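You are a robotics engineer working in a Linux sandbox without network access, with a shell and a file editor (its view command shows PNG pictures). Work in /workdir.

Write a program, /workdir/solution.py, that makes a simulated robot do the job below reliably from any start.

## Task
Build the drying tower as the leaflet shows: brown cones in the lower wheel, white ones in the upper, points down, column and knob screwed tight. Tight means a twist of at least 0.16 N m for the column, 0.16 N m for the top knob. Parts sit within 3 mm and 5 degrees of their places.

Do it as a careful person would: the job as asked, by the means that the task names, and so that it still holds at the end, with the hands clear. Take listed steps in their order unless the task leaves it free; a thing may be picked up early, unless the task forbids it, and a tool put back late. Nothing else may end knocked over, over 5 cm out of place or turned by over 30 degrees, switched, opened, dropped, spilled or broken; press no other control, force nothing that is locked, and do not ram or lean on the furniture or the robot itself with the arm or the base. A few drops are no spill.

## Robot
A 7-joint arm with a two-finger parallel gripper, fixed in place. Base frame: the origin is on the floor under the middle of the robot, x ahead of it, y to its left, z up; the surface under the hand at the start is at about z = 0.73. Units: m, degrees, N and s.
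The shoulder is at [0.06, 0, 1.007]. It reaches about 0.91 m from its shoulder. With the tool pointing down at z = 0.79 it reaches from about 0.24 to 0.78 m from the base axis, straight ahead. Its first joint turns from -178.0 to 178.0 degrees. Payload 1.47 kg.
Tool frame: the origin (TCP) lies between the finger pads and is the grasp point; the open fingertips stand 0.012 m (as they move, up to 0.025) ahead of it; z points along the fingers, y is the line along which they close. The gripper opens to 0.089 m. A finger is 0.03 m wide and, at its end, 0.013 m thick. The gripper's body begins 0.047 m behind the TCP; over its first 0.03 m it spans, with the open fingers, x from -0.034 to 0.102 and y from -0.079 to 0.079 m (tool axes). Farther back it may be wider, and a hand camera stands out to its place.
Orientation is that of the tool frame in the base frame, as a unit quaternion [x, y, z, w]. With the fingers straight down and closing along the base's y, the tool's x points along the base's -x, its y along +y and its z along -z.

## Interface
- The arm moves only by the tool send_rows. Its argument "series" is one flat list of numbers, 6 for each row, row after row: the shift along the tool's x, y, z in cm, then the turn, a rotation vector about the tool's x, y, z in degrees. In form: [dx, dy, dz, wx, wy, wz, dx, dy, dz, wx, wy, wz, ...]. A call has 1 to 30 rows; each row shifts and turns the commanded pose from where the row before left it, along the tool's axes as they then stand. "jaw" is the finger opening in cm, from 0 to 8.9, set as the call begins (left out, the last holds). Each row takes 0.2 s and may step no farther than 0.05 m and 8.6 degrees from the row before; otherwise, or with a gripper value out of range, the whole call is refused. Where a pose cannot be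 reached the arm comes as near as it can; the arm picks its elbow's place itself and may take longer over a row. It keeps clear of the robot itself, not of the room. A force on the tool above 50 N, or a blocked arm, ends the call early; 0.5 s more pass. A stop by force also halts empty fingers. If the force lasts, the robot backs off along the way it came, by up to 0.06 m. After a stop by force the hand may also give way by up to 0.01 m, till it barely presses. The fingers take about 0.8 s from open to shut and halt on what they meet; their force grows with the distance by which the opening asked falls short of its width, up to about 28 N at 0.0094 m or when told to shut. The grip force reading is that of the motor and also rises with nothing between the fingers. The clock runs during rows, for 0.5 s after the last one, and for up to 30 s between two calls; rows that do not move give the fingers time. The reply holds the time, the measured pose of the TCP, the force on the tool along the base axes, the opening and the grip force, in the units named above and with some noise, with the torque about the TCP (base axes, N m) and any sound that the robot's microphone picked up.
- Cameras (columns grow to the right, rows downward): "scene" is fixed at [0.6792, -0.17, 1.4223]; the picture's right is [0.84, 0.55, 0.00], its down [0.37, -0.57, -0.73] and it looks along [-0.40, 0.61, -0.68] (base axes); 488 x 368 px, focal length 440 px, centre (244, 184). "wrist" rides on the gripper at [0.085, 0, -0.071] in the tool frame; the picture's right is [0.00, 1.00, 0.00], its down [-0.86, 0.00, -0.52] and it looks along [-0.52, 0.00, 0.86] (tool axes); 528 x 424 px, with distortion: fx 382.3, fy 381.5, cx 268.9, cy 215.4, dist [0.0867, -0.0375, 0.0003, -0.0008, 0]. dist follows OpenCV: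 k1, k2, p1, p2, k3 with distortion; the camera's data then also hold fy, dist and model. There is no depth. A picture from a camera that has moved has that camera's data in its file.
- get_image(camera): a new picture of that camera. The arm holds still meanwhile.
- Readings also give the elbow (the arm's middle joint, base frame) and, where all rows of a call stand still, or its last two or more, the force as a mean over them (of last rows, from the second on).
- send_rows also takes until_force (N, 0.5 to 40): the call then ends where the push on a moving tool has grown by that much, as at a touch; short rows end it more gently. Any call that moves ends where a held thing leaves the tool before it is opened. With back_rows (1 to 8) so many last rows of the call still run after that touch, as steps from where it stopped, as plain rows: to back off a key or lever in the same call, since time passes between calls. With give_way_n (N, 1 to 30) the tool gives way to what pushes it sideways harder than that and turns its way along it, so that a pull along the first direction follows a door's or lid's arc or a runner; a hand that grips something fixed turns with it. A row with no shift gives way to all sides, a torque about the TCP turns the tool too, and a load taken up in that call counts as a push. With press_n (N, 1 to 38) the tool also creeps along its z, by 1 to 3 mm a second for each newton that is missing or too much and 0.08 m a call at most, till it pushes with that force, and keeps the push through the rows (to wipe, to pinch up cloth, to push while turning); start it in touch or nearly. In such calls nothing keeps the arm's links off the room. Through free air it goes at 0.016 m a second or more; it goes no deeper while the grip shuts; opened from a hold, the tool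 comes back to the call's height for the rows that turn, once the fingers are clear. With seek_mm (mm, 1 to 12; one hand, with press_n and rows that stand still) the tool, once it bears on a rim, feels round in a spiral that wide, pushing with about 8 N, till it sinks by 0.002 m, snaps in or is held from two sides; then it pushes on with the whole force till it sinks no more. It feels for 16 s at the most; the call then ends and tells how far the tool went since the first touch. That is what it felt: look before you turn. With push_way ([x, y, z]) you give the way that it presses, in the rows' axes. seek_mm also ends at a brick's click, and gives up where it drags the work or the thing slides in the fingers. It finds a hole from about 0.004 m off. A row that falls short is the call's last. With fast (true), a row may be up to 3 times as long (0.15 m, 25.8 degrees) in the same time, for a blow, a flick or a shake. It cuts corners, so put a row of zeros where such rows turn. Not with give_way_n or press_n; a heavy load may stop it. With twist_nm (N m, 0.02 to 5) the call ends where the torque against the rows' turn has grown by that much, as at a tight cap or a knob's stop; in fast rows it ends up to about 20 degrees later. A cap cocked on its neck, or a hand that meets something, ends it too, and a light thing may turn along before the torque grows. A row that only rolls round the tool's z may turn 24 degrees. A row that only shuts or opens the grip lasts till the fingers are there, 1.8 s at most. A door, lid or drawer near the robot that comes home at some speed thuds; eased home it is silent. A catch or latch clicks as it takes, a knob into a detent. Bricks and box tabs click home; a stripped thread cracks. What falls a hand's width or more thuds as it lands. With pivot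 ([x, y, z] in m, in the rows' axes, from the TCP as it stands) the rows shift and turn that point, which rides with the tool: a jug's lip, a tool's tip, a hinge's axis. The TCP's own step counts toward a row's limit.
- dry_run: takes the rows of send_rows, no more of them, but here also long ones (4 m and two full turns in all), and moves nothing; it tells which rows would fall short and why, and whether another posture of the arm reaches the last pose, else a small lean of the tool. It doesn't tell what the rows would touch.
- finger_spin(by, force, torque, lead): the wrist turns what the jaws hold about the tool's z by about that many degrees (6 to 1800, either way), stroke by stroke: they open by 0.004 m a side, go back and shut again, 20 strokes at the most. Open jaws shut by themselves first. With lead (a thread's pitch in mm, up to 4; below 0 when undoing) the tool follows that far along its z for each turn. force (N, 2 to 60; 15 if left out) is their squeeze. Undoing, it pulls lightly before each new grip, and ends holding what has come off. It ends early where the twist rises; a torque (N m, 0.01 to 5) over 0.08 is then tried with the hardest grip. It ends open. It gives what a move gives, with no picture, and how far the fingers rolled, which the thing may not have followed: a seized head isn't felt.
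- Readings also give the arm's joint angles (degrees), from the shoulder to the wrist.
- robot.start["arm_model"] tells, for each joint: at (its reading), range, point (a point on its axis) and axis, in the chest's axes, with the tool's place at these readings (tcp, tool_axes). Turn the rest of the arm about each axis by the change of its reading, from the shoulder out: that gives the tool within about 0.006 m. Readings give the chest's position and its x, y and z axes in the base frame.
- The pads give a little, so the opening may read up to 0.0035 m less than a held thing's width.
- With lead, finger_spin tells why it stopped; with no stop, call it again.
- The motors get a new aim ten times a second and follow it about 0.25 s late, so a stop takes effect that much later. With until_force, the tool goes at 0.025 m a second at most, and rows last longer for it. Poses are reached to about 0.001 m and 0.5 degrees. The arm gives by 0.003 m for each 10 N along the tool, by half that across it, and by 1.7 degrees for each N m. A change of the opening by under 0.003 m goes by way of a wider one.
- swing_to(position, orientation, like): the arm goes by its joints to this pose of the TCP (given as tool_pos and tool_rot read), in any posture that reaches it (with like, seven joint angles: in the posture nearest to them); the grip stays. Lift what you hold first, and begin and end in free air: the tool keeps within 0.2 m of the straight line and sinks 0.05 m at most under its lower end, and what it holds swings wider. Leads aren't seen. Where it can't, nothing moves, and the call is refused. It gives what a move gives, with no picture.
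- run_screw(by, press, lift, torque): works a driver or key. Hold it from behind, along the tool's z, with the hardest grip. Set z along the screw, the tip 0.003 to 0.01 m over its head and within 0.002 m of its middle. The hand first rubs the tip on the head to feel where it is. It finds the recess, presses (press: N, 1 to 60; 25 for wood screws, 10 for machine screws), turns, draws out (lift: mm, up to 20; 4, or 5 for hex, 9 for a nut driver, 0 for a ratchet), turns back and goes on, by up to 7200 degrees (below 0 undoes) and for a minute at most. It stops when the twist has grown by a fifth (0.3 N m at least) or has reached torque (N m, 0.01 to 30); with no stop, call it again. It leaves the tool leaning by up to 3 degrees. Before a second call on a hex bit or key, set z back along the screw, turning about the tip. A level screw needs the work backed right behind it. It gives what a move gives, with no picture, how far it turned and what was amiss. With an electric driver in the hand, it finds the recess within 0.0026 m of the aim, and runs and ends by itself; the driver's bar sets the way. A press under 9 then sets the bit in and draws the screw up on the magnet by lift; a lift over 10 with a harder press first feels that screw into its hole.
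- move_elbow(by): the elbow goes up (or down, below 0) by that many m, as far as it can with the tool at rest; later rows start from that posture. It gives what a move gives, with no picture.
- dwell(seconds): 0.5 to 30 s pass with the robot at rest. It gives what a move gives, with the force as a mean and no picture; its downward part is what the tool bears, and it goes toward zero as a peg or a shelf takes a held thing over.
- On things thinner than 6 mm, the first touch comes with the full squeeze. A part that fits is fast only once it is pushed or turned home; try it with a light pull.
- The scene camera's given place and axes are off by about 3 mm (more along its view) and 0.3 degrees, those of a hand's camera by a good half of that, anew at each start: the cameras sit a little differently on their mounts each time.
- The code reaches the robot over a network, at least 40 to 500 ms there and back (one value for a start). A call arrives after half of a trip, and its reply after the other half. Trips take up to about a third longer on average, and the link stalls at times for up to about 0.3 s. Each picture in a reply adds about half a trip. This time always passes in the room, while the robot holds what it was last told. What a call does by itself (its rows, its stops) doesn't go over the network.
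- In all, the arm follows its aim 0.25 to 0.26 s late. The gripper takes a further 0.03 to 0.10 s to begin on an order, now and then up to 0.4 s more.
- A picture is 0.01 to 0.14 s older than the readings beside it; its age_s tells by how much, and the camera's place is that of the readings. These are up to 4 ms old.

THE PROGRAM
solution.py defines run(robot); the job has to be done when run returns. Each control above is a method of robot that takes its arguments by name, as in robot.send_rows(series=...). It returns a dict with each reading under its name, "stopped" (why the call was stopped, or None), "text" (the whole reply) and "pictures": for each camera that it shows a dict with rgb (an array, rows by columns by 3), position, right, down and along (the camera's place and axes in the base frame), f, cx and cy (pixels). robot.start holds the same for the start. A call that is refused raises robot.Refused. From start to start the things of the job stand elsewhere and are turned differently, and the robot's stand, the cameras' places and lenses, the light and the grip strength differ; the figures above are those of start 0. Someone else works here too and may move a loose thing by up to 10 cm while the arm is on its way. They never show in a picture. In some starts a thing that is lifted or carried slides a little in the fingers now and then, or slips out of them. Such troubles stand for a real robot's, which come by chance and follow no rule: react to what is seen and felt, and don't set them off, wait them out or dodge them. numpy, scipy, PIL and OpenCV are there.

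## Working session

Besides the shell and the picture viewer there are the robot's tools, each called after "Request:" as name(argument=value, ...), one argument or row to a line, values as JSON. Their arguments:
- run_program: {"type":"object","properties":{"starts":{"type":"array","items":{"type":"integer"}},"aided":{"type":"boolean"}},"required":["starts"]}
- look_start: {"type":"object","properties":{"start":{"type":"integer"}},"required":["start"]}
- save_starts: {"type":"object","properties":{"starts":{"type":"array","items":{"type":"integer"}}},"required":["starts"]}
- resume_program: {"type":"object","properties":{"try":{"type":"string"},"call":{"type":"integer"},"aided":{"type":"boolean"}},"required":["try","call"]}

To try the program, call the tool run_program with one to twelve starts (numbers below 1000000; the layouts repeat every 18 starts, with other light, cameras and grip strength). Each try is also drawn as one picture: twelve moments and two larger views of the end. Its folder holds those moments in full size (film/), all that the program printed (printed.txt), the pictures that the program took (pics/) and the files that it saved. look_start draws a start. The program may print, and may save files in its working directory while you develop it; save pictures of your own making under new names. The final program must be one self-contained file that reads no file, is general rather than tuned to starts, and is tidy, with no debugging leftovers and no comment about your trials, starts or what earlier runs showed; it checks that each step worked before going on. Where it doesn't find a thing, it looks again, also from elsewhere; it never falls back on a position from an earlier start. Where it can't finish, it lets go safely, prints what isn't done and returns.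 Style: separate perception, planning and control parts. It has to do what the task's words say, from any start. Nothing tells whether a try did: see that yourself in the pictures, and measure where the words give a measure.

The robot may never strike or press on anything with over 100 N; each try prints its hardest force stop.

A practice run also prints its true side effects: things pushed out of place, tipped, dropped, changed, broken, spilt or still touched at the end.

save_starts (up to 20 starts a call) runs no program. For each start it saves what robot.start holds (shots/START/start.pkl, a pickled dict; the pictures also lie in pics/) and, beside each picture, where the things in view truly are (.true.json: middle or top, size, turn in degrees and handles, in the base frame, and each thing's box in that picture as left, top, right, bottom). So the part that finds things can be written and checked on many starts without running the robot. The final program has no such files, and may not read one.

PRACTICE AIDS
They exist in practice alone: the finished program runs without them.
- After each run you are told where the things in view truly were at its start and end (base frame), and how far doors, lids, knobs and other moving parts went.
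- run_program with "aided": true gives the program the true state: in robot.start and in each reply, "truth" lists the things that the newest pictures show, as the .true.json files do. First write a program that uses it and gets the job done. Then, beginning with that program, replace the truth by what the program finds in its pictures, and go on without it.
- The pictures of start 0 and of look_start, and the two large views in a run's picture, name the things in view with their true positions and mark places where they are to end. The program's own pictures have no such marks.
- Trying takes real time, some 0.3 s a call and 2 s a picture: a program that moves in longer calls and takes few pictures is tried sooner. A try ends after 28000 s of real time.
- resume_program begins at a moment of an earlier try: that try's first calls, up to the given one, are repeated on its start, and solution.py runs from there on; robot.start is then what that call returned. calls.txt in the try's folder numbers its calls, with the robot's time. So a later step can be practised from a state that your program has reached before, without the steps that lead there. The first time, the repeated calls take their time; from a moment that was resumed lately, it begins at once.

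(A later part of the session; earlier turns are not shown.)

```bash
cd /workdir && sed -n 1,330p src/p3_map.py
```

```text
def tints(view):
    """Redness, blueness and lightness of each pixel, as logarithms."""
    red, green, blue = np.moveaxis(np.log(view.image + 4), 2, 0)
    return red - green, blue - green, (red + green + blue) / 3


def table_tint(views):
    """Redness and blueness of the bare table: the commonest warm tint in the pictures."""
    red, blue, light = np.concatenate([np.reshape(tints(v), (3, -1))[:, ::7] for v in views], axis=1)
    warm = (red - blue > 0.15) & (light > np.median(light) - 0.2)
    tint = np.median(red[warm]), np.median(blue[warm])
    for _ in range(3):
        near = warm & (np.hypot(red - tint[0], blue - tint[1]) < 0.1)
        tint = np.median(red[near]), np.median(blue[near])
    return tint


def above(value, limit, softness):
    return np.clip(0.5 + (value - limit) / (2 * softness), 0, 1)


def disc_kernel(radius):
    return cv2.getStructuringElement(cv2.MORPH_ELLIPSE, (2 * int(np.clip(radius, 1, 80)) + 1,) * 2)


def broad(mask, radius, rim):
    """The parts of a mask that can hold a disc of this radius, with a rim around them; in pixels."""
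    core = cv2.distanceTransform(mask.astype(np.uint8), cv2.DIST_L2, 5) > radius
    return cv2.distanceTransform((~core).astype(np.uint8), cv2.DIST_L2, 5) < radius + rim


def local_mean(value, weight, default, size=91):
    """The weighted mean around each pixel; it tends to the default where there is little weight."""
    return (cv2.blur(value * weight, (size, size)) + 0.05 * default) / (cv2.blur(weight, (size, size)) + 0.05)


def materials(view, tint):
    """How much each pixel looks like each material. The view keeps this for the tint asked last."""
    if tint not in view.materials:
        view.materials = {tint: classify(view, tint)}
    return view.materials[tint]


def classify(view, tint):
    """Judges the material of each pixel against the table around it."""
    red, blue, light = tints(view)
    glare = (view.image[..., 0] > 248) & (blue < tint[1] + 0.14)
    yellowness = (tint[1] - blue) * glare
    glare &= broad(glare, 7, 10)
    red, blue = (red - tint[0]) * ~glare, (blue - tint[1]) * ~glare
    wooden = above(-np.hypot(red / 0.08, blue / 0.1), -1.2, 0.3) * view.clear
    light = light - np.average(light, weights=wooden + 1e-3)
    for size in (301, 151, 91):
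        light = light - local_mean(light, wooden, 0.0, size)
        wooden *= above(light, -0.25, 0.1)
    wooden *= ~glare
    red, blue = (value - np.clip(local_mean(value, wooden, 0.0), -0.05, 0.05) * ~glare for value in (red, blue))
    wooden = above(-np.hypot(red / 0.08, blue / 0.1), -1, 0.3)
    colourless = above(red, -0.27, 0.04) * above(-blue, -0.48, 0.05)
    neutral = above(blue - red, 0.17, 0.07) * colourless
    found = {
        "table": wooden * above(light, -0.75, 0.15),
        "blue": above(blue, 0.5, 0.06),
        "green": above(-red, 0.25, 0.04) * above(-blue, -0.3, 0.06),
        "black": neutral * above(-light, 0.62, 0.15),
        "pale": neutral * above(light, -0.62, 0.15),
        "white": above(blue - red, 0.1, 0.06) * colourless,
        "dark wood": above(red, 0.02, 0.03) * above(-light, 0.4, 0.1),
        "brown": above(np.maximum(red - blue + 0.25 * np.clip(light, -0.8, 0), 2.8 * yellowness), 0.19, 0.05),
    }
    return {name: (value * view.clear).astype(np.float32) for name, value in found.items()}


def table_reaches(views, angle):
    """Whether the views show bare table in this direction from the robot."""
    points = at_height(SHOULDER, TABLE) + np.outer(np.arange(0.4, 0.9, 0.01), heading(angle))
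    tint = table_tint(views)
    return np.max([sample(materials(view, tint)["table"], view.project(points)) for view in views], axis=0).sum() > 5


class TableMap:
    """Several views of the table, merged on a level grid around the robot."""

    CELL, SPAN, VIEW_SPAN = 0.003, 0.95, 0.45

    def __init__(self, views, tint):
        self.views = views
        self.materials = [materials(view, tint) for view in views]
        eyes = np.array([view.eye[:2] for view in views])
        low = np.maximum(eyes.min(axis=0) - self.VIEW_SPAN, SHOULDER - self.SPAN)
        high = np.minimum(eyes.max(axis=0) + self.VIEW_SPAN, SHOULDER + self.SPAN)
        self.cells = np.stack(np.meshgrid(*(np.arange(a, b, self.CELL) for a, b in zip(low, high))), axis=-1)
        self.pixels = {}

    def index(self, points):
        """Row and column of the cells under these points."""
        cell = np.round((points[..., :2] - self.cells[0, 0]) / self.CELL).astype(int)
        cell = np.clip(cell, 0, np.array(self.cells.shape[1::-1]) - 1)
        return cell[..., 1], cell[..., 0]

    def layers(self, material, height):
        """For each view: the material and the visibility on a plane this high over the table."""
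        if height not in self.pixels:
            plane = np.dstack([self.cells, np.full(self.cells.shape[:2], TABLE + height)])
            self.pixels[height] = [view.project(plane).astype(np.float32) for view in self.views]
        return [(sample(found[material], pixels), sample(view.clear, pixels))
                for view, found, pixels in zip(self.views, self.materials, self.pixels[height])]

    def share(self, material, height, kernel):
        """The material's share under the kernel at each cell; it fades where little was seen."""
        amount, seen = np.sum(self.layers(material, height), axis=0)
        kernel = kernel.astype(np.float32) / kernel.sum()
        return cv2.filter2D(amount, -1, kernel) / np.maximum(cv2.filter2D(seen, -1, kernel), 0.7)

    def stencil(self, radius):
        ticks = np.arange(-int(radius / self.CELL), int(radius / self.CELL) + 1) * self.CELL
        return np.meshgrid(ticks, ticks)

    def ring(self, material, height, inner, outer):
        distance = np.hypot(*self.stencil(outer))
        return self.share(material, height, (distance >= inner) & (distance <= outer))

    def peaks(self, score, least, apart):
        """Places on the table where the score peaks, the best first."""
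        score, places = score.copy(), []
        while score.max() > least and len(places) < 8:
            row, column = np.unravel_index(score.argmax(), score.shape)
            places.append((at_height(self.cells[row, column], TABLE), float(score.max())))
            cv2.circle(score, (int(column), int(row)), int(apart / self.CELL), 0, -1)
        return places

    def candidates(self, shape, lift=0.0):
        """Places where the colours suggest that this part stands upright, this high over the table."""
        if shape is FOOT:
            score = self.ring("green", 0.01, 0.025, 0.07) - self.ring("green", 0.01, 0.073, 0.085)
        elif shape is WHEEL:
            score = self.ring("blue", lift + DISC, 0.022, 0.06) - self.ring("blue", lift + DISC, 0.066, 0.075)
        elif shape is KNOB:
            score = self.ring("black", 0.015, 0, 0.015) * self.ring("table", 0.0, 0.027, 0.04) ** 2
        else:
            metal = self.ring("pale", lift + 0.062, 0, 0.012) + self.ring("pale", lift + 0.107, 0, 0.005)
            around = sum(self.ring(material, lift + 0.062, 0.022, 0.04) for material in ("table", "blue", "green"))
            score = metal / 2 * np.minimum(around, 1) ** 2
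        return self.peaks(score, 0.2, max(shape.radius, 0.02))

    def block(self):
        """The pose in which the carrying block best covers the dark wood, and how well."""
        wood, seen = np.sum(self.layers("dark wood", BLOCK.height), axis=0)
        rough = self.ring("dark wood", BLOCK.height, 0, 0.07) * self.ring("table", 0.0, 0.11, 0.14)
        best = (None, 0.0)
        x, y = self.stencil(BLOCK.radius + 0.02)
        for place, _ in self.peaks(rough, 0.1, 0.12):
            row, column = self.index(place)
            size = len(x) // 2 + 25
            window = np.s_[max(row - size, 0):row + size, max(column - size, 0):column + size]
            for yaw in range(0, 180, 3):
                along, across = (np.abs(x * h[0] + y * h[1]) for h in (heading(yaw), heading(yaw + 90)))
                beyond = np.maximum(along - BLOCK.half[0], across - BLOCK.half[1])
                kernel = (beyond < 0) * 1.0 - ((beyond > 0.003) & (beyond < 0.02))
                score = cv2.filter2D((wood / np.maximum(seen, 1))[window], -1, kernel / (beyond < 0).sum())
                if score.max() > best[1]:
                    cell = self.cells[window][np.unravel_index(score.argmax(), score.shape)]
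                    best = (Pose(at_height(cell, TABLE), about_z(yaw)), float(score.max()))
        return best

    def bare(self):
        """The cells where some view shows the table, and the cells that any view shows."""
        table, seen = np.max(self.layers("table", 0.0), axis=0)
        return cv2.medianBlur((table > 0.5).astype(np.uint8), 5) > 0, seen > 0.5


def colour_share(views, tint, cone, others):
    """How much of the cone's visible flank has its colour."""
    values = []
    for view in views:
        points = cone.pose.apply(np.outer(np.linspace(0.1, 0.85, 16) * cone.shape.height, UP))
        points = points[in_sight(view, points, others)]
        if len(points):
            colour = materials(view, tint)["brown" if cone.shape is BROWN else "white"]
            values += list(sample(colour, view.project(points)))
    return float(np.mean(values)) if len(values) >= 4 else 0.0


def spin_to_holes(views, wheel, others=()):
    """The wheel turned so that its holes, open or filled, match the spots of other colour in the pictures."""
    trials = [wheel.spun(angle) for angle in range(0, int(HOLE_STEP), 3)]
    middles = np.array([trial.pose.apply(WHEEL_HOLES) for trial in trials]).reshape(-1, 3)
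    oddness, count = np.zeros(len(trials)), np.zeros(len(trials))
    for view in views:
        seen = in_sight(view, middles, others).reshape(len(trials), -1)
        colours = np.log(sample(view.image, view.project(middles)) + 4).reshape(*seen.shape, 3)
        if seen.any():
            change = colours - np.median(colours[seen], axis=0)
            darker, warmer = -change.mean(axis=-1), change[..., 0] - change[..., 2]
            oddness += (np.minimum(np.maximum(darker, warmer), 0.6) * seen).sum(axis=1)
            count += seen.sum(axis=1)
    return trials[int(np.argmax(oddness / (count + 1)))]


def ends_swapped(views, knob, others):
    """Whether the knob's bore, a dark spot amid one end, shows where this pose has its top."""
    darkness = []
    for height in (-0.0005, KNOB.height + 0.0005):
        points = knob.pose.apply(np.vstack([circle(0.0015, height, 6), circle(0.007, height, 6)]))
        lights = [np.log(sample(view.image, view.project(points)).sum(axis=1) + 12) for view in views
                  if in_sight(view, points, [knob, *others]).all()
                  and abs(unit(view.eye - points[0]) @ knob.pose.axis) > 0.3]
        darkness.append(np.mean([np.median(light[6:]) - light[:6].mean() for light in lights] or [0.2]))
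    return darkness[1] > darkness[0]


def hub_missing(views, wheel, others):
    """Whether the views show the disc's blue where this pose has the top of the wheel's grey hub."""
    blueness = []
    for ring in (circle(0.011, WHEEL.height + 0.0005, 12), circle(0.035, DISC + 0.0005, 12)):
        points = wheel.pose.apply(ring)
        colours = np.log(np.vstack([sample(view.image, view.project(points))[in_sight(view, points, [wheel, *others])]
                                    for view in views]) + 4)
        blueness.append(np.median(colours[:, 2] - colours[:, 0]) if len(colours) > 5 else 0.0)
    return blueness[0] > max(blueness[1] - 0.3, 0.3)


def turned_over(wheel):
    """The wheel with its disc in the same place, and its hub on the other side."""
    return Body.along(WHEEL, wheel.point(DISC - WHEEL.height / 2), -wheel.pose.axis)


def slide_along(views, body, others):
    """The body moved along its axis to where the views confirm most of its edges."""
    trials = [Body(body.shape, body.pose.shifted(body.pose.axis * body.shape.height * share))
              for share in np.linspace(-0.4, 0.4, 23)]
    return max(trials, key=lambda trial: fit(views, trial, SLIDE * 0.05, others, reaches=(2,))[1])


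def locate(views, body, others=(), extent=0.8):
    """Finds a body near its pose. Returns it and the share of its edges that were confirmed."""
    body = search(views, body, SLIDE, extent, others)
    if body.shape is WHEEL:
        body = spin_to_holes(views, fit(views, body, SLIDE, others)[0], others)
    body, share = fit(views, body, SLIDE_AND_SPIN if body.shape in (WHEEL, BLOCK) else SLIDE, others)
    upside_down = body.shape is KNOB and body.pose.lean < 4 and ends_swapped(views, body, others)
    return body, 0.0 if upside_down else share


def besides(bodies, body):
    return [other for other in bodies if other is not body]


def follow_tower(views, tower, others, extent=0.4):
    """The tower as the views show it near its last place, and the share of its top's edges confirmed."""
    others = [*others, *(body for body in tower.bodies if body not in tower.top)]
    top = Body(Group(tower.top), tower.disc.pose)
    trials = [search(views, top, ways, size, others) for ways, size in ((SLIDE_AND_SPIN[2:], 0.6), (SLIDE, extent))]
    top, share = max((fit(views, trial, SLIDE_AND_SPIN, others) for trial in trials), key=lambda result: result[1])
    if tower.disc.shape is WHEEL:
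        spun = spin_to_holes(views, top, others)
        if abs(wrap(spun.pose.yaw - top.pose.yaw, HOLE_STEP)) > 3:
            rivals = [(top, share), *(fit(views, spun.spun(k * HOLE_STEP), SLIDE_AND_SPIN, others) for k in range(5))]
            doubts = [np.sqrt(abs(wrap(rival.pose.yaw - top.pose.yaw))) / 80 for rival, _ in rivals]
            top, share = rivals[np.argmax(np.array([share for _, share in rivals]) - doubts)]
        tower = tower.turned(tower.level, top.pose.yaw)
    if level_distance(top.position, tower.position) > 0.0015:
        tower = replace(tower, position=at_height(top.position, TABLE))
    return tower, share


def held_pose(view, held, others):
    """The held body in the tool frame: as it was, unless the picture clearly shows it elsewhere.

    It may have slid up or down, or swung about the pads if it is held aslant.
    A slide shows too little on a cone, and on the knob unless it is a long one.
    """
    body, pad = Body(held.shape, view.tool * held.pose), view.tool.apply(0.017 * UP)
    if held.shape is WHEEL:
        seen, _ = fit([view], body, SLIDE_AND_SPIN * [[0.1], [0.1], [1.0]], others, reaches=(9, 6, 4, 2))
        turn = seen.pose.yaw - body.pose.yaw
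        held, body = held.spun(turn), body.spun(turn)
    slide, swing = np.append(UP, np.zeros(3)), np.append(np.zeros(3), view.tool.rotation.apply([0.0, 1.0, 0.0]))
    _, before = fit([view], body, np.array([0.0002 * slide]), others, pad, (2,))
    if held.shape not in CONES:
        body = search([view], body, np.array([0.01 * slide]), 1.0, others)
    ways = [slide * (0.0002 if held.shape in CONES else 0.003), swing * (0.002 if held.pose.lean > 165 else 0.03)]
    body, share = fit([view], body, np.array(ways), others, pad)
    seen = Body(held.shape, view.tool.inverse() * body.pose)
    telling = held.shape is not KNOB or np.linalg.norm(seen.position - held.position) > 0.0035
    return seen if telling and share > max(before + 0.06, 0.3) else held


def seated_pose(views, body, others):
    """A mounted body as the views show it: it may ride high or lean. A cone's height shows too little to search for."""
    if body.shape not in CONES:
        body = search(views, body, ANY_WAY[[2]], 1.2, others)
    return fit(views, body, ANY_WAY[2:5] * 0.3, others)


def in_place(views, body, bodies):
    """Whether the views show a mounted body upright and all the way down."""
    seen, share = seated_pose(views, body, besides(bodies, body))
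    return share > 0.35 and abs(seen.position[2] - body.position[2]) < 0.0035 and seen.pose.lean < 5


def find_upright(table, shape, count, others):
    """Up to so many parts of this shape that stand on the table clear of the others, surest first."""
    found = []
    for place, colour in table.candidates(shape) if count else []:
        if all(other.distance(place + 0.002 * UP) > shape.radius - 0.008 for other in others):
            body, edges = locate(table.views, Body(shape, Pose(place)), others)
            if colour * edges > 0.2:
                found.append((colour * edges, body))
    best = []
    for _, body in sorted(found, key=lambda item: -item[0]):
        if all(level_distance(body.position, other.position) > 1.5 * shape.radius for other in best):
            best.append(body)
    return best[:count]


def find_cones(views, tint, poses, others):
    """The cones that stand in any of these poses, the surest first."""
    found = []
    for pose in poses:
        around = [*others, *(Body(WHITE, other) for other in poses if other is not pose)]
        share, shape = max(((colour_share(views, tint, Body(shape, pose), around), shape) for shape in CONES),
                           key=lambda option: option[0])
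        found.append((share, Body(shape, pose)))
    return [cone for share, cone in sorted(found, key=lambda option: -option[0]) if share > 0.45]


def find_tower(table, tower):
```

```bash
cd /workdir && sed -n 330,645p src/p3_map.py
```

```text
def find_tower(table, tower):
    """The tower, at its last place or elsewhere on the table; None if it is not found."""
    lift = tower.disc.position[2] - TABLE if tower else 0.0
    trials = [replace(tower, position=place) if tower else Tower(place)
              for place, _ in table.candidates(tower.disc.shape if tower else FOOT, lift)[:3]]
    best = (0.3, None)
    for trial in [tower] * bool(tower) + trials:
        trial, share = follow_tower(table.views, trial, [], 0.8)
        if share > best[0] + 0.1:
            best = (share, trial)
    return best[1]


MATERIALS = {WHEEL: "blue", COLUMN: "pale", KNOB: "black", BROWN: "brown", WHITE: "pale"}


def depth_map(view, bodies):
    """For each pixel, the distance to the nearest of the bodies; far where there is none."""
    depth = np.full(view.clear.shape, 9.0, np.float32)
    for body in bodies:
        points = body.pose.apply(body.shape.skin)
        points = points[sample(np.ones_like(depth), view.project(points)) > 0.99]
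        if len(points):
            distances, own = np.linalg.norm(points - view.eye, axis=1), np.full_like(depth, 9.0)
            np.minimum.at(own, tuple(view.project(points).astype(int).T[::-1]), distances)
            depth = np.minimum(depth, cv2.erode(own, disc_kernel(0.005 * view.focal[0] / np.median(distances))))
    return depth


class Cloud:
    """The evidence for a part's material in each cell of the space around a place.

    A view speaks for a cell or against it, unless a known body hides the cell
    or the material shows there anyway: on a known body, or on something too large.
    """

    HEIGHT = 0.23

    def __init__(self, views, tint, shape, bodies, place, span, cell):
        self.shape, self.cell = shape, cell
        self.corner = at_height(place - span, TABLE - cell / 2)
        ticks = [np.arange(0, size, cell) for size in (2 * span, 2 * span, self.HEIGHT)]
        self.cells = self.corner + np.stack(np.meshgrid(*ticks, indexing="ij"), axis=-1)
        alike = [body for body in bodies if MATERIALS.get(body.shape) == MATERIALS[shape]]
        votes, voters = np.zeros((2, *self.cells.shape[:3]), np.float32)
        for view in views:
            found, depths = materials(view, tint), depth_map(view, bodies)
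            scale = view.focal[0] / np.linalg.norm(view.eye - place)
            size = (shape.radius + 0.005) * scale
            foreign = broad((cv2.blur(found["table"], (3, 3)) < 0.5) & (depths > 5), 1.2 * size, 0.5 * size)
            telling = view.clear * (depth_map(view, alike) > 5) * ~foreign
            material = cv2.morphologyEx(found[MATERIALS[shape]], cv2.MORPH_CLOSE, disc_kernel(0.003 * scale))
            for k, layer in enumerate(self.cells):
                pixels, distances = view.project(layer), np.linalg.norm(layer - view.eye, axis=-1)
                seen = sample(telling, pixels) * (distances < sample(depths, pixels) + 0.006)
                votes[k] += seen * (sample(material, pixels) - 0.6) / 0.4
                voters[k] += seen
        evidence = votes / (np.maximum(voters, 3) + 1)
        self.evidence = np.pad(evidence[1:-1, 1:-1, 1:-1], 1, constant_values=-0.5)
        self.gaps = self.cells[..., 2] - TABLE
        for body in bodies:
            low, high = (self.index(body.middle + k * (body.shape.radius + 0.05)) for k in (-1, 1))
            box = tuple(slice(a, b + 1) for a, b in zip(low, high))
            self.gaps[box] = np.minimum(self.gaps[box], body.distance(self.cells[box]))
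        self.evidence[self.gaps < 0] = -1
        self.evidence[self.gaps > max(shape.height, 2 * shape.radius)] = -1

    def index(self, points):
        cell = np.round((points - self.corner) / self.cell).astype(int)
        return tuple(np.moveaxis(np.clip(cell, 0, np.array(self.cells.shape[:3]) - 1), -1, 0))

    def support(self, middles, axes, doubt=1.0):
        """The mean evidence inside the part, less if it hovers, for poses given by its middle and its axis.

        The doubt is the weight of the evidence against it.
        """
        skin = self.shape.skin[::len(self.shape.skin) // 50 + 1]
        core = (skin - self.shape.height / 2 * UP) * [0.7, 0.7, 0.9]
        across = unit(np.cross(axes, [0.6, 0.8, 1e-3]))
        cells = self.index(middles[..., None, :] + core @ np.stack([across, np.cross(axes, across), axes], axis=-2))
        evidence, hovering = self.evidence[cells], np.maximum(self.gaps[cells].min(axis=-1) - 0.008, 0)
        return np.maximum(evidence, doubt * evidence).mean(axis=-1) - 20 * doubt * hovering

    def guesses(self, count):
        """Unlike poses in which the part holds the most evidence, each with that evidence; the best first."""
        dice = np.random.default_rng(0)
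        smooth = gaussian_filter(np.maximum(self.evidence, 0), self.shape.radius / self.cell / 2)
        tops = smooth == maximum_filter(smooth, 3)
        middles = np.repeat(self.cells[tops][np.argsort(-smooth[tops])[:70]], 3, axis=0)
        choices = unit(dice.normal(size=(len(middles), 300, 3)))
        rows = np.arange(len(middles))
        axes = choices[rows, [self.support(middle, ways, 0.0).argmax() for middle, ways in zip(middles, choices)]]
        for size, doubt in zip(np.geomspace(1.0, 0.1, 16), np.linspace(0, 1, 16) ** 2):
            steps = dice.normal(size=(len(rows), 40, 7)) * size * (np.arange(40) > 0)[:, None]
            trial_middles = (middles[:, None] + steps[..., :1] * axes[:, None] * self.shape.height / 4
                             + 0.003 * steps[..., 1:4])
            trial_axes = unit(axes[:, None] + 0.12 * steps[..., 4:])
            values = self.support(trial_middles, trial_axes, doubt)
            middles, axes = (trials[rows, values.argmax(axis=1)] for trials in (trial_middles, trial_axes))
        found = []
        for value, middle, axis in sorted(zip(values.max(axis=1), middles, axes), key=lambda item: -item[0]):
            if all(np.linalg.norm(middle - other.middle) > 0.02 or abs(axis @ other.pose.axis) < 0.97
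                   for _, other in found):
                found.append((float(value), Body.along(self.shape, middle, axis)))
        return found[:count]


def settled(body):
    """The body set straight if it nearly stands on an end, and on the table if it nearly touches it."""
    if not 4 < body.pose.lean < 176:
        turn = np.cross(body.pose.axis, np.sign(body.pose.axis[2]) * UP)
        body = Body(body.shape, nudged(body.pose, np.append(np.zeros(3), turn), body.middle))
    gap = body.pose.apply(body.shape.skin)[:, 2].min() - TABLE
    return Body(body.shape, body.pose.shifted(-gap * UP)) if gap < 0.0035 else body


def is_new(body, known):
    """Whether a body is not one of the known ones seen anew."""
    if body.shape is WHEEL:
        return all(np.linalg.norm(other.middle - body.middle) > 0.036 for other in known if other.shape is WHEEL)
    return all(other.distance(body.middle) > -0.001 for other in known)


def rough_poses(views, tint, shape, bodies, place, span):
    """Rough poses of a part within this span of a place, each with its evidence.

    A wheel falls more or less flat, and a standing column mirrors the table: these are sought on the map.
    """
    found, table = [], TableMap(views, tint)
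    if shape is not WHEEL:
        found = Cloud(views, tint, shape, bodies, place, span, 0.0015 + span / 110).guesses(5)
    for lift in {WHEEL: (0.0, 0.015, 0.035, 0.06, 0.09, 0.125), COLUMN: (0.0, 0.03, 0.045, 0.065)}.get(shape, ()):
        found += [(evidence, Body(shape, Pose(spot + lift * UP)))
                  for spot, evidence in table.candidates(shape, lift)[:3] if level_distance(spot, place) < 1.4 * span]
    return [(evidence, body) for evidence, body in found if evidence > 0.11 and is_new(body, bodies)]


def variants(body):
    """The poses that are easily taken for this rough one."""
    shape, axis = body.shape, body.pose.axis
    if shape is KNOB:
        return [Body.along(shape, body.middle, way) for way in (UP, *map(heading, range(0, 180, 30)))]
    if shape is WHEEL or body.pose.lean == 0:
        return [turned_over(body) if body.pose.lean > 90 else body]
    found = [body]
    if abs(axis[2]) < 0.4 and body.middle[2] < TABLE + 0.03:
        found.append(Body.along(shape, at_height(body.middle, TABLE + 0.85 * shape.radius), heading(bearing(axis))))
    if abs(axis[2]) > 0.95 and body.middle[2] < TABLE + 0.08:
        found.append(Body(shape, Pose(at_height(body.middle, TABLE))))
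    return found + [other.flipped() for other in found]


def refine(views, body, others):
    """Fits a part to the views from a rough pose. Returns it and how sure that is: two views have to confirm it."""
    shape = body.shape
    reaches = {WHEEL: (16, 12, 8, 6, 4), COLUMN: (9, 6, 4)}.get(shape, (6, 4))
    body, _ = fit(views, body, ANY_WAY * 0.5, others, body.middle, reaches)
    if shape is WHEEL and hub_missing(views, body, others):
        body, _ = fit(views, turned_over(body), ANY_WAY * 0.5, others, body.middle, reaches)
    elif shape is WHEEL:
        body = spin_to_holes(views, body, others)
    elif shape is not KNOB:
        body = slide_along(views, body, others)
    elif ends_swapped(views, body, others):
        body = body.flipped()
    body, share = fit(views, body, ANY_WAY * 0.5, others, body.middle)
    singly = sorted(fit([view], body, SLIDE * 0.01, others, reaches=(2,))[1] for view in views)
    return body, min(share, 1.2 * singly[-2]) * is_new(body, others)


def find_fallen(views, tint, guess, bodies):
    """The part near where it is guessed to be, in any pose, from close views; and how sure that is."""
    seeds = [guess, *(body for _, body in rough_poses(views, tint, guess.shape, bodies, guess.middle, 0.11))]
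    best = max((refine(views, body, bodies) for seed in seeds for body in variants(seed)), key=lambda result: result[1])
    if guess.shape in CONES:
        best = max(best, refine(views, best[0].flipped(), bodies), key=lambda result: result[1])
    return settled(best[0]), best[1]


def hints(views, scene, shape, centres):
    """Rough poses around the centres in which views from above suggest a missing part, the likeliest first."""
    slots = [slot for slot in scene.slots if shape in CONES and is_new(Body(shape, slot), scene.bodies)]
    found = [(1.0, cone) for cone in find_cones(views, scene.tint, slots, scene.bodies) if cone.shape is shape]
    for centre in centres:
        nearest = sorted(views, key=lambda view: level_distance(view.eye, centre))[:5]
        found += rough_poses(nearest, scene.tint, shape, scene.bodies, at_height(centre, TABLE + 0.05), 0.28)
    guesses = []
    for _, body in sorted(found, key=lambda guess: -guess[0]):
        apart = all(level_distance(body.middle, other.middle) > 0.05 for other in guesses)
        if apart and scene.surroundings.admits(body):
            guesses.append(body)
    return guesses[:3]


class Surroundings:
    """What the table map tells beyond the known bodies: free room, the front edge, tall things."""

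    TALL, LEAN = 0.28, 0.35

    def __init__(self, table, bodies):
        self.table = table
        bare, seen = table.bare()
        floor = np.dstack([table.cells, np.full(bare.shape, TABLE + 0.008)])
        known = np.zeros_like(bare)
        for body in bodies:
            near = np.abs(table.cells - body.position[:2]).max(axis=-1) < body.shape.radius + 0.01
            known[near] |= np.minimum(body.distance(floor[near]), body.distance(floor[near] + 0.012 * UP)) < 0.008
        self.room = cv2.distanceTransform((bare | known).astype(np.uint8), cv2.DIST_L2, 5) * table.CELL
        unknown = cv2.morphologyEx((seen & ~bare & ~known).astype(np.uint8), cv2.MORPH_OPEN, np.ones((11, 11)))
        self.foreign = cv2.dilate(unknown, disc_kernel(2)) > 0
        radii = np.arange(0.15, table.SPAN, 0.01)
        rays = at_height(SHOULDER, TABLE) + circle(1.0, 0.0, 480)[:, None] * radii[:, None]
        inside = np.all((rays[..., :2] > table.cells[0, 0]) & (rays[..., :2] < table.cells[-1, -1]), axis=-1)
        past_edge = np.cumsum((bare | known)[table.index(rays)] & inside, axis=1) > 2
        tall = past_edge & inside & (unknown[table.index(rays)] > 0)
        points = []
        for height in np.arange(0.0, self.TALL, 0.02):
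            solid = (tall & np.roll(tall, int(height * self.LEAN / 0.01), axis=1)).astype(np.uint8)
            points.append(rays[solid > cv2.erode(solid, np.ones((3, 3)))] + height * UP)
        self.tall = np.vstack(points)

    def admits(self, body):
        """Whether a body lies over the table within the arm's reach, and is not just the edge of something else."""
        edge = body.shape in CONES and self.foreign[self.table.index(body.middle)]
        over_table = self.room_at(body.middle + circle(0.08, 0.0, 12)).max() > 0.01
        return reach_of(body.middle) < 0.85 and over_table and not edge

    def room_at(self, points):
        """How far the table reaches around these points, apart from the known bodies on it."""
        return self.room[self.table.index(points)]


class Scene:
    """What is known of the table: the tower, the loose parts, the block and the surroundings."""

    def __init__(self):
        self.tower, self.loose, self.tint, self.surroundings = None, [], None, None

    @property
    def bodies(self):
        return (self.tower.bodies if self.tower else []) + self.loose

    @property
    def missing(self):
        """The shapes of the parts that are neither mounted nor found, in the leaflet's order."""
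        shapes = [step.shape for step in STEPS[self.tower.done if self.tower else 0:]]
        for body in self.loose:
            if body.shape in shapes:
                shapes.remove(body.shape)
        return shapes

    @property
    def slots(self):
        return [block.pose * Pose(slot) for block in self.loose if block.shape is BLOCK for slot in BLOCK_SLOTS]

    def add(self, body):
        """Takes note of a part if one like it is missing, and tells so. A cone in a slot gets that slot's pose."""
        for slot in self.slots if body.shape in CONES and body.pose.lean < 10 else []:
            if level_distance(slot.position, body.position) < 0.005 and body.position[2] < slot.position[2] + 0.012:
                body = Body(body.shape, slot)
        new = body.shape in self.missing and is_new(body, self.loose)
        if new:
            self.loose.append(body)
        return new

    def remove(self, body):
        """Forgets a loose part, or a cone in the uppermost wheel."""
        if body in self.loose:
            self.loose.remove(body)
        else:
            self.tower = self.tower.without(body)

    def stands_ready(self, body):
        """Whether a loose part stands as the kit has it: a cone in a slot, any other upright on the table."""
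        in_slot = any(np.allclose(slot.position, body.position, atol=0.004) for slot in self.slots)
        return body.pose.lean < 4 and (in_slot if body.shape in CONES else body.position[2] < TABLE + 0.004)

    def follow_block(self, table):
        """Finds the carrying block, and moves the cones in its slots along with it. Returns block and cones."""
        pose, score = table.block()
        kept = [body for body in self.loose if body.shape is BLOCK]
        kept += [body for body in self.loose if body.shape in CONES and self.stands_ready(body)]
        if score < 0.4:
            return kept
        block, _ = locate(table.views, Body(BLOCK, pose))
        if not kept:
            self.loose.append(block)
            return [block]
        shift = block.spun(180 * (abs(wrap(block.pose.yaw - kept[0].pose.yaw)) > 90)).pose * kept[0].pose.inverse()
        for body in kept:
            body.pose = shift * body.pose
        return kept

    def survey(self, views, untouched):
        """Updates the scene from views from above, and tells whether they show the tower.

        Parts that are still where they were are kept. While the kit is untouched, all parts stand upright.
        """
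        self.tint = table_tint(views)
        table = TableMap(views, self.tint)
        tower = find_tower(table, self.tower)
        self.tower = tower or self.tower
        kept = self.follow_block(table)
        for body in [body for body in self.loose if body not in kept]:
            seen, share = locate(views, body, besides(self.bodies, body), 0.4)
            if share > 0.4:
                kept.append(seen)
        self.loose = kept
        if untouched:
            for cone in find_cones(views, self.tint, self.slots, kept[:1]):
                self.add(cone)
            for shape in (WHEEL, KNOB, COLUMN):
                for body in find_upright(table, shape, self.missing.count(shape), self.bodies):
                    self.add(body)
        self.surroundings = Surroundings(table, self.bodies)
        return bool(tower)
```

```bash
cd /workdir && cat src/p1_kit.py
```

```text
"""Builds the cone drying tower.

The file has five parts: the shapes of the kit and the hand, perception (pictures to poses),
planning (poses to grasps and ways), control (the robot's calls) and the job itself.
Lengths are in metres, angles in degrees, poses in the robot's base frame.
"""
import collections
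import contextlib
import functools
import itertools
from dataclasses import dataclass, field, replace

import cv2
import numpy as np
from scipy.ndimage import gaussian_filter, maximum_filter
from scipy.optimize import least_squares
from scipy.spatial.distance import cdist
from scipy.spatial.transform import Rotation

# ======================================================================================
# Shapes of the kit and of the hand
# ======================================================================================

TABLE = 0.73
UP = np.array([0.0, 0.0, 1.0])
SHOULDER = np.array([0.06, 0.0])


def unit(vector):
    return vector / np.maximum(np.linalg.norm(vector, axis=-1, keepdims=True), 1e-12)


def heading(angle):
    """The level unit vector at this angle from the base's x."""
    return np.array([np.cos(np.radians(angle)), np.sin(np.radians(angle)), 0.0])


def bearing(vector):
    return float(np.degrees(np.arctan2(vector[1], vector[0])))


def azimuth(point):
    return bearing(point[:2] - SHOULDER)


def reach_of(point):
    return level_distance(point, SHOULDER)


def wrap(angle, period=360.0):
    return (angle + period / 2) % period - period / 2


def about_z(angle):
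    return Rotation.from_euler("z", angle, degrees=True)


def at_height(point, z):
    return np.array([point[0], point[1], z])


def level_distance(a, b):
    return float(np.hypot(a[0] - b[0], a[1] - b[1]))


def circle(radius, height, count):
    angles = np.linspace(0, 2 * np.pi, count, endpoint=False)
    return np.c_[radius * np.cos(angles), radius * np.sin(angles), np.full(count, height)]


@dataclass(frozen=True)
class Pose:
    position: np.ndarray
    rotation: Rotation = field(default_factory=Rotation.identity)

    def __mul__(self, other):
        return Pose(self.apply(other.position), self.rotation * other.rotation)

    def apply(self, points):
        return self.rotation.apply(points) + self.position

    def inverse(self):
        back = self.rotation.inv()
        return Pose(-back.apply(self.position), back)

    def shifted(self, offset):
        return Pose(self.position + offset, self.rotation)

    @property
    def axis(self):
        return self.rotation.apply(UP)

    @property
    def yaw(self):
        return bearing(self.rotation.apply([1.0, 0.0, 0.0]))

    @property
    def lean(self):
        return float(np.degrees(np.arccos(np.clip(self.axis[2], -1, 1))))


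class Turned:
    """A turned part: (height, radius) pairs from its underside up, the rims of its holes, a bore right through."""

    def __init__(self, name, profile, rims=(), bore=0.0):
        self.name, self.bore = name, bore
        self.profile = np.array(profile)
        self.rims = [(0.0, 0.0, h, r) for h, r in profile] + list(rims)
        self.height, self.radius = self.profile.max(axis=0)
        corners = np.vstack([self.profile, [self.height, 0.0]])
        rings = np.vstack([np.linspace(a, b, int(np.linalg.norm(b - a) / 0.007) + 2)
                           for a, b in zip(corners, corners[1:])])
        self.skin = np.vstack([circle(r, h, max(int(r * 900), 6)) for h, r in rings])

    def distance(self, points):
        """Distance of points in the part's frame from its surface, below zero inside."""
        h, r = points[..., 2], np.hypot(points[..., 0], points[..., 1])
        nearest = np.full(h.shape, np.inf)
        for (h0, r0), (h1, r1) in zip(self.profile, self.profile[1:]):
            if h1 > h0:
                sideways = r - np.interp(h, [h0, h1], [r0, r1])
                nearest = np.minimum(nearest, box_distance([sideways, np.maximum(h0 - h, h - h1)]))
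        return np.maximum(nearest, self.bore - r) if self.bore else nearest

    def edges(self, eye):
        """Points and tangents of the rims and of the flanks' outlines as seen from the eye."""
        points, tangents = [], []
        for x, y, h, r in self.rims:
            count = int(np.clip(r * 2500, 24, 90))
            points.append(circle(r, h, count) + [x, y, 0.0])
            tangents.append(np.cross(UP, circle(1.0, 0.0, count)))
        for (h0, r0), (h1, r1) in zip(self.profile, self.profile[1:]):
            if h1 - h0 < 0.008:
                continue
            slope = (r1 - r0) / (h1 - h0)
            cosine = (r0 + slope * (eye[2] - h0)) / max(np.hypot(eye[0], eye[1]), 1e-6)
            if abs(cosine) >= 1:
                continue
            h = np.arange(h0 + 0.002, h1 - 0.001, 0.002)
            for side in (-1, 1):
                out = heading(bearing(eye) + side * np.degrees(np.arccos(cosine)))
                points.append(np.outer(r0 + slope * (h - h0), out) + np.outer(h, UP))
                tangents.append(np.tile(UP + slope * out, (len(h), 1)))
        return np.vstack(points), np.vstack(tangents)


class Slab:
    """A box that stands on its underside."""

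    def __init__(self, name, length, width, height):
        self.name = name
        self.half = np.array([length, width, height]) / 2
        self.height, self.radius = height, float(np.hypot(length, width)) / 2
        grid = np.array(list(itertools.product(*(np.linspace(-half, half, int(half / 0.003)) for half in self.half))))
        self.skin = grid[np.isclose(np.abs(grid), self.half).any(axis=1)] + height / 2 * UP

    def distance(self, points):
        excess = np.abs(points - self.half[2] * UP) - self.half
        return box_distance([excess[..., 0], excess[..., 1], excess[..., 2]])

    def edges(self, eye):
        corners = np.array([(-1, -1, 2), (1, -1, 2), (1, 1, 2), (-1, 1, 2)]) * self.half
        points, tangents = [], []
        for a, b in zip(corners, np.roll(corners, -1, axis=0)):
            for drop in (0.0, self.height):
                points.append(np.linspace(a, b, 26)[1:-1] - drop * UP)
                tangents.append(np.tile(unit(b - a), (24, 1)))
        return np.vstack(points), np.vstack(tangents)


def box_distance(excess):
    """Signed distance from a box, given by how far a point lies beyond it along each axis."""
    excess = np.array(excess)
    return np.sqrt((np.maximum(excess, 0) ** 2).sum(axis=0)) + np.minimum(excess.max(axis=0), 0)


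@dataclass(eq=False)
class Body:
    shape: object
    pose: Pose

    @property
    def position(self):
        return self.pose.position

    def point(self, height):
        return self.pose.apply(height * UP)

    @property
    def middle(self):
        return self.point(self.shape.height / 2)

    @staticmethod
    def along(shape, middle, axis):
        """The body that has its middle at this place and its axis this way."""
        lean = np.degrees(np.arccos(np.clip(axis[2], -1, 1)))
        turn = Rotation.from_euler("ZY", [bearing(axis), lean], degrees=True)
        return Body(shape, Pose(middle - shape.height / 2 * axis, turn))

    def flipped(self):
        return Body.along(self.shape, self.middle, -self.pose.axis)

    def spun(self, angle):
        return Body(self.shape, self.pose * Pose(np.zeros(3), about_z(angle)))

    def distance(self, points):
        local = (points - self.position) @ self.pose.rotation.as_matrix()
        return self.shape.distance(local)


class Group:
    """The shape of several bodies that move as one, in the frame of the first."""

    def __init__(self, bodies):
        self.members = [Body(body.shape, bodies[0].pose.inverse() * body.pose) for body in bodies]
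        self.name, self.radius = bodies[0].shape.name, bodies[0].shape.radius
        self.height = max(member.point(member.shape.height)[2] for member in self.members)

    def distance(self, points):
        return np.min([member.distance(points) for member in self.members], axis=0)

    def edges(self, eye):
        found = [(member.pose, *member.shape.edges(member.pose.inverse().apply(eye))) for member in self.members]
        return (np.vstack([pose.apply(points) for pose, points, _ in found]),
                np.vstack([pose.rotation.apply(tangents) for pose, _, tangents in found]))


HOLE_CIRCLE, HOLE_STEP, DISC = 0.046, 72.0, 0.024
WHEEL_HOLES = [HOLE_CIRCLE * heading(k * HOLE_STEP) + DISC * UP for k in range(5)]
FOOT = Turned("foot", [(0, .07), (.01, .07), (.01, .016), (.02, .016), (.02, .005), (.059, .005),
                       (.059, .004), (.0705, .004)])
WHEEL = Turned("wheel", [(0, .06), (DISC, .06), (DISC, .016), (.04, .016)],
               [(0, 0, 0, .0054), (0, 0, .04, .0054)] + [(*hole, .006) for hole in WHEEL_HOLES], bore=.0054)
COLUMN = Turned("column", [(0, .013), (.02, .013), (.02, .012), (.0625, .012), (.0625, .005),
                           (.1015, .005), (.1015, .004), (.1125, .004)])
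KNOB = Turned("knob", [(0, .0108), (.005, .0108), (.005, .0146), (.0177, .0146), (.0222, .0127)], [(0, 0, 0, .004)])
BROWN = Turned("brown cone", [(0, .003), (.084, .006)])
WHITE = Turned("white cone", [(0, .003), (.084, .006)])
CONES = (BROWN, WHITE)
BLOCK = Slab("carrying block", 0.198, 0.098, 0.03)
BLOCK_SLOTS = [np.array([0.038 * i, side * 0.0225, 0.008]) for side in (-1, 1) for i in range(-2, 3)]


@dataclass(frozen=True)
class Step:
    """A part as the leaflet mounts it, with its final height over the table.

    It meets its stud or hole by `entry` above that height, and slides down to `rest` above it or lower.
    """

    shape: Turned
    height: float
    entry: float
    rest: float = 0.007
    torque: float = 0.0


STEPS = [Step(WHEEL, 0.020, 0.0505),
         Step(COLUMN, 0.060, 0.0105, rest=0.0065, torque=0.28),
         *[Step(BROWN, 0.023, 0.021, rest=0.0126)] * 5,
         Step(WHEEL, 0.122, 0.0505),
         Step(KNOB, 0.162, 0.0105, rest=0.009, torque=0.23),
         *[Step(WHITE, 0.125, 0.021, rest=0.0126)] * 5]
WHEEL_STEPS = [number for number, step in enumerate(STEPS) if step.shape is WHEEL]


@dataclass(frozen=True)
class Tower:
    """The tower so far: where it stands, the hole that each mounted part took, how its wheels are turned."""

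    position: np.ndarray
    holes: tuple = ()
    yaws: tuple = (0.0, 0.0)

    @property
    def done(self):
        return len(self.holes)

    @property
    def level(self):
        """Which wheel is the uppermost so far."""
        return int(self.done > WHEEL_STEPS[1])

    def bodies(self):
        return [Body(FOOT, Pose(self.position)),
                *(Body(STEPS[number].shape, self.place(number, hole)) for number, hole in enumerate(self.holes))]

    @property
    def disc(self):
        """The uppermost wheel, or the foot while there is none."""
        return [body for body in self.bodies if body.shape in (FOOT, WHEEL)][-1]

    @property
    def top(self):
        """That disc and all that was mounted after it."""
        return self.bodies[self.bodies.index(self.disc):]

    @property
    def cones(self):
        """The cones in the uppermost wheel."""
        return [body for body in self.top if body.shape in CONES]

    def place(self, number, hole=None):
        turn = about_z(self.yaws[number >= WHEEL_STEPS[1]])
        aside = 0.0 if hole is None else turn.apply(at_height(WHEEL_HOLES[hole], 0.0))
        return Pose(self.position + STEPS[number].height * UP + aside, turn)

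    def open_holes(self):
        """The holes that the next part may take; None stands for the tower's axis."""
        if STEPS[self.done].shape not in CONES:
            return [None]
        return [hole for hole in range(5) if hole not in self.holes[WHEEL_STEPS[self.level]:]]

    def without(self, cone):
        """The tower after a cone has left its uppermost wheel."""
        number = self.bodies.index(cone) - 1
        return replace(self, holes=self.holes[:number] + self.holes[number + 1:])

    def turned(self, level, yaw):
        return replace(self, yaws=(*self.yaws[:level], yaw, *self.yaws[level + 1:]))


def fingertip(opening):
    """How far the fingertips stand ahead of the TCP."""
    return -0.030 + float(np.sqrt(0.055 ** 2 - (opening / 2 - 0.009) ** 2))


def finger_boxes(opening):
    """The fingers as boxes in the tool frame, each as its ranges in x, y and z."""
    tip, inner = fingertip(opening), opening / 2
    steps = [(0.015, 0.008, 0.0, 0.02), (0.015, 0.013, 0.018, 0.05), (0.017, 0.024, 0.04, 0.075)]
    return [((-half, half), (side * inner, side * (inner + thick)), (tip - far, tip - near))
            for side in (-1, 1) for half, thick, near, far in steps]


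def hand_boxes(opening):
    """The fingers, their links, the gripper's body, the box on its back, the camera and the wrist."""
    links = opening / 2 + 0.035
    return finger_boxes(opening) + [((-0.018, 0.018), (-links, -opening / 2), (-0.047, -0.03)),
                                    ((-0.018, 0.018), (opening / 2, links), (-0.047, -0.03)),
                                    ((-0.012, 0.012), (-0.082, 0.082), (-0.1, -0.045)),
                                    ((-0.034, 0.034), (-0.053, 0.053), (-0.1, -0.047)),
                                    ((-0.059, -0.03), (-0.018, 0.018), (-0.125, -0.078)),
                                    ((0.068, 0.107), (-0.016, 0.016), (-0.105, -0.062)),
                                    ((0.03, 0.085), (-0.008, 0.008), (-0.135, -0.085)),
                                    ((-0.042, 0.042), (-0.056, 0.056), (-0.3, -0.1))]
```

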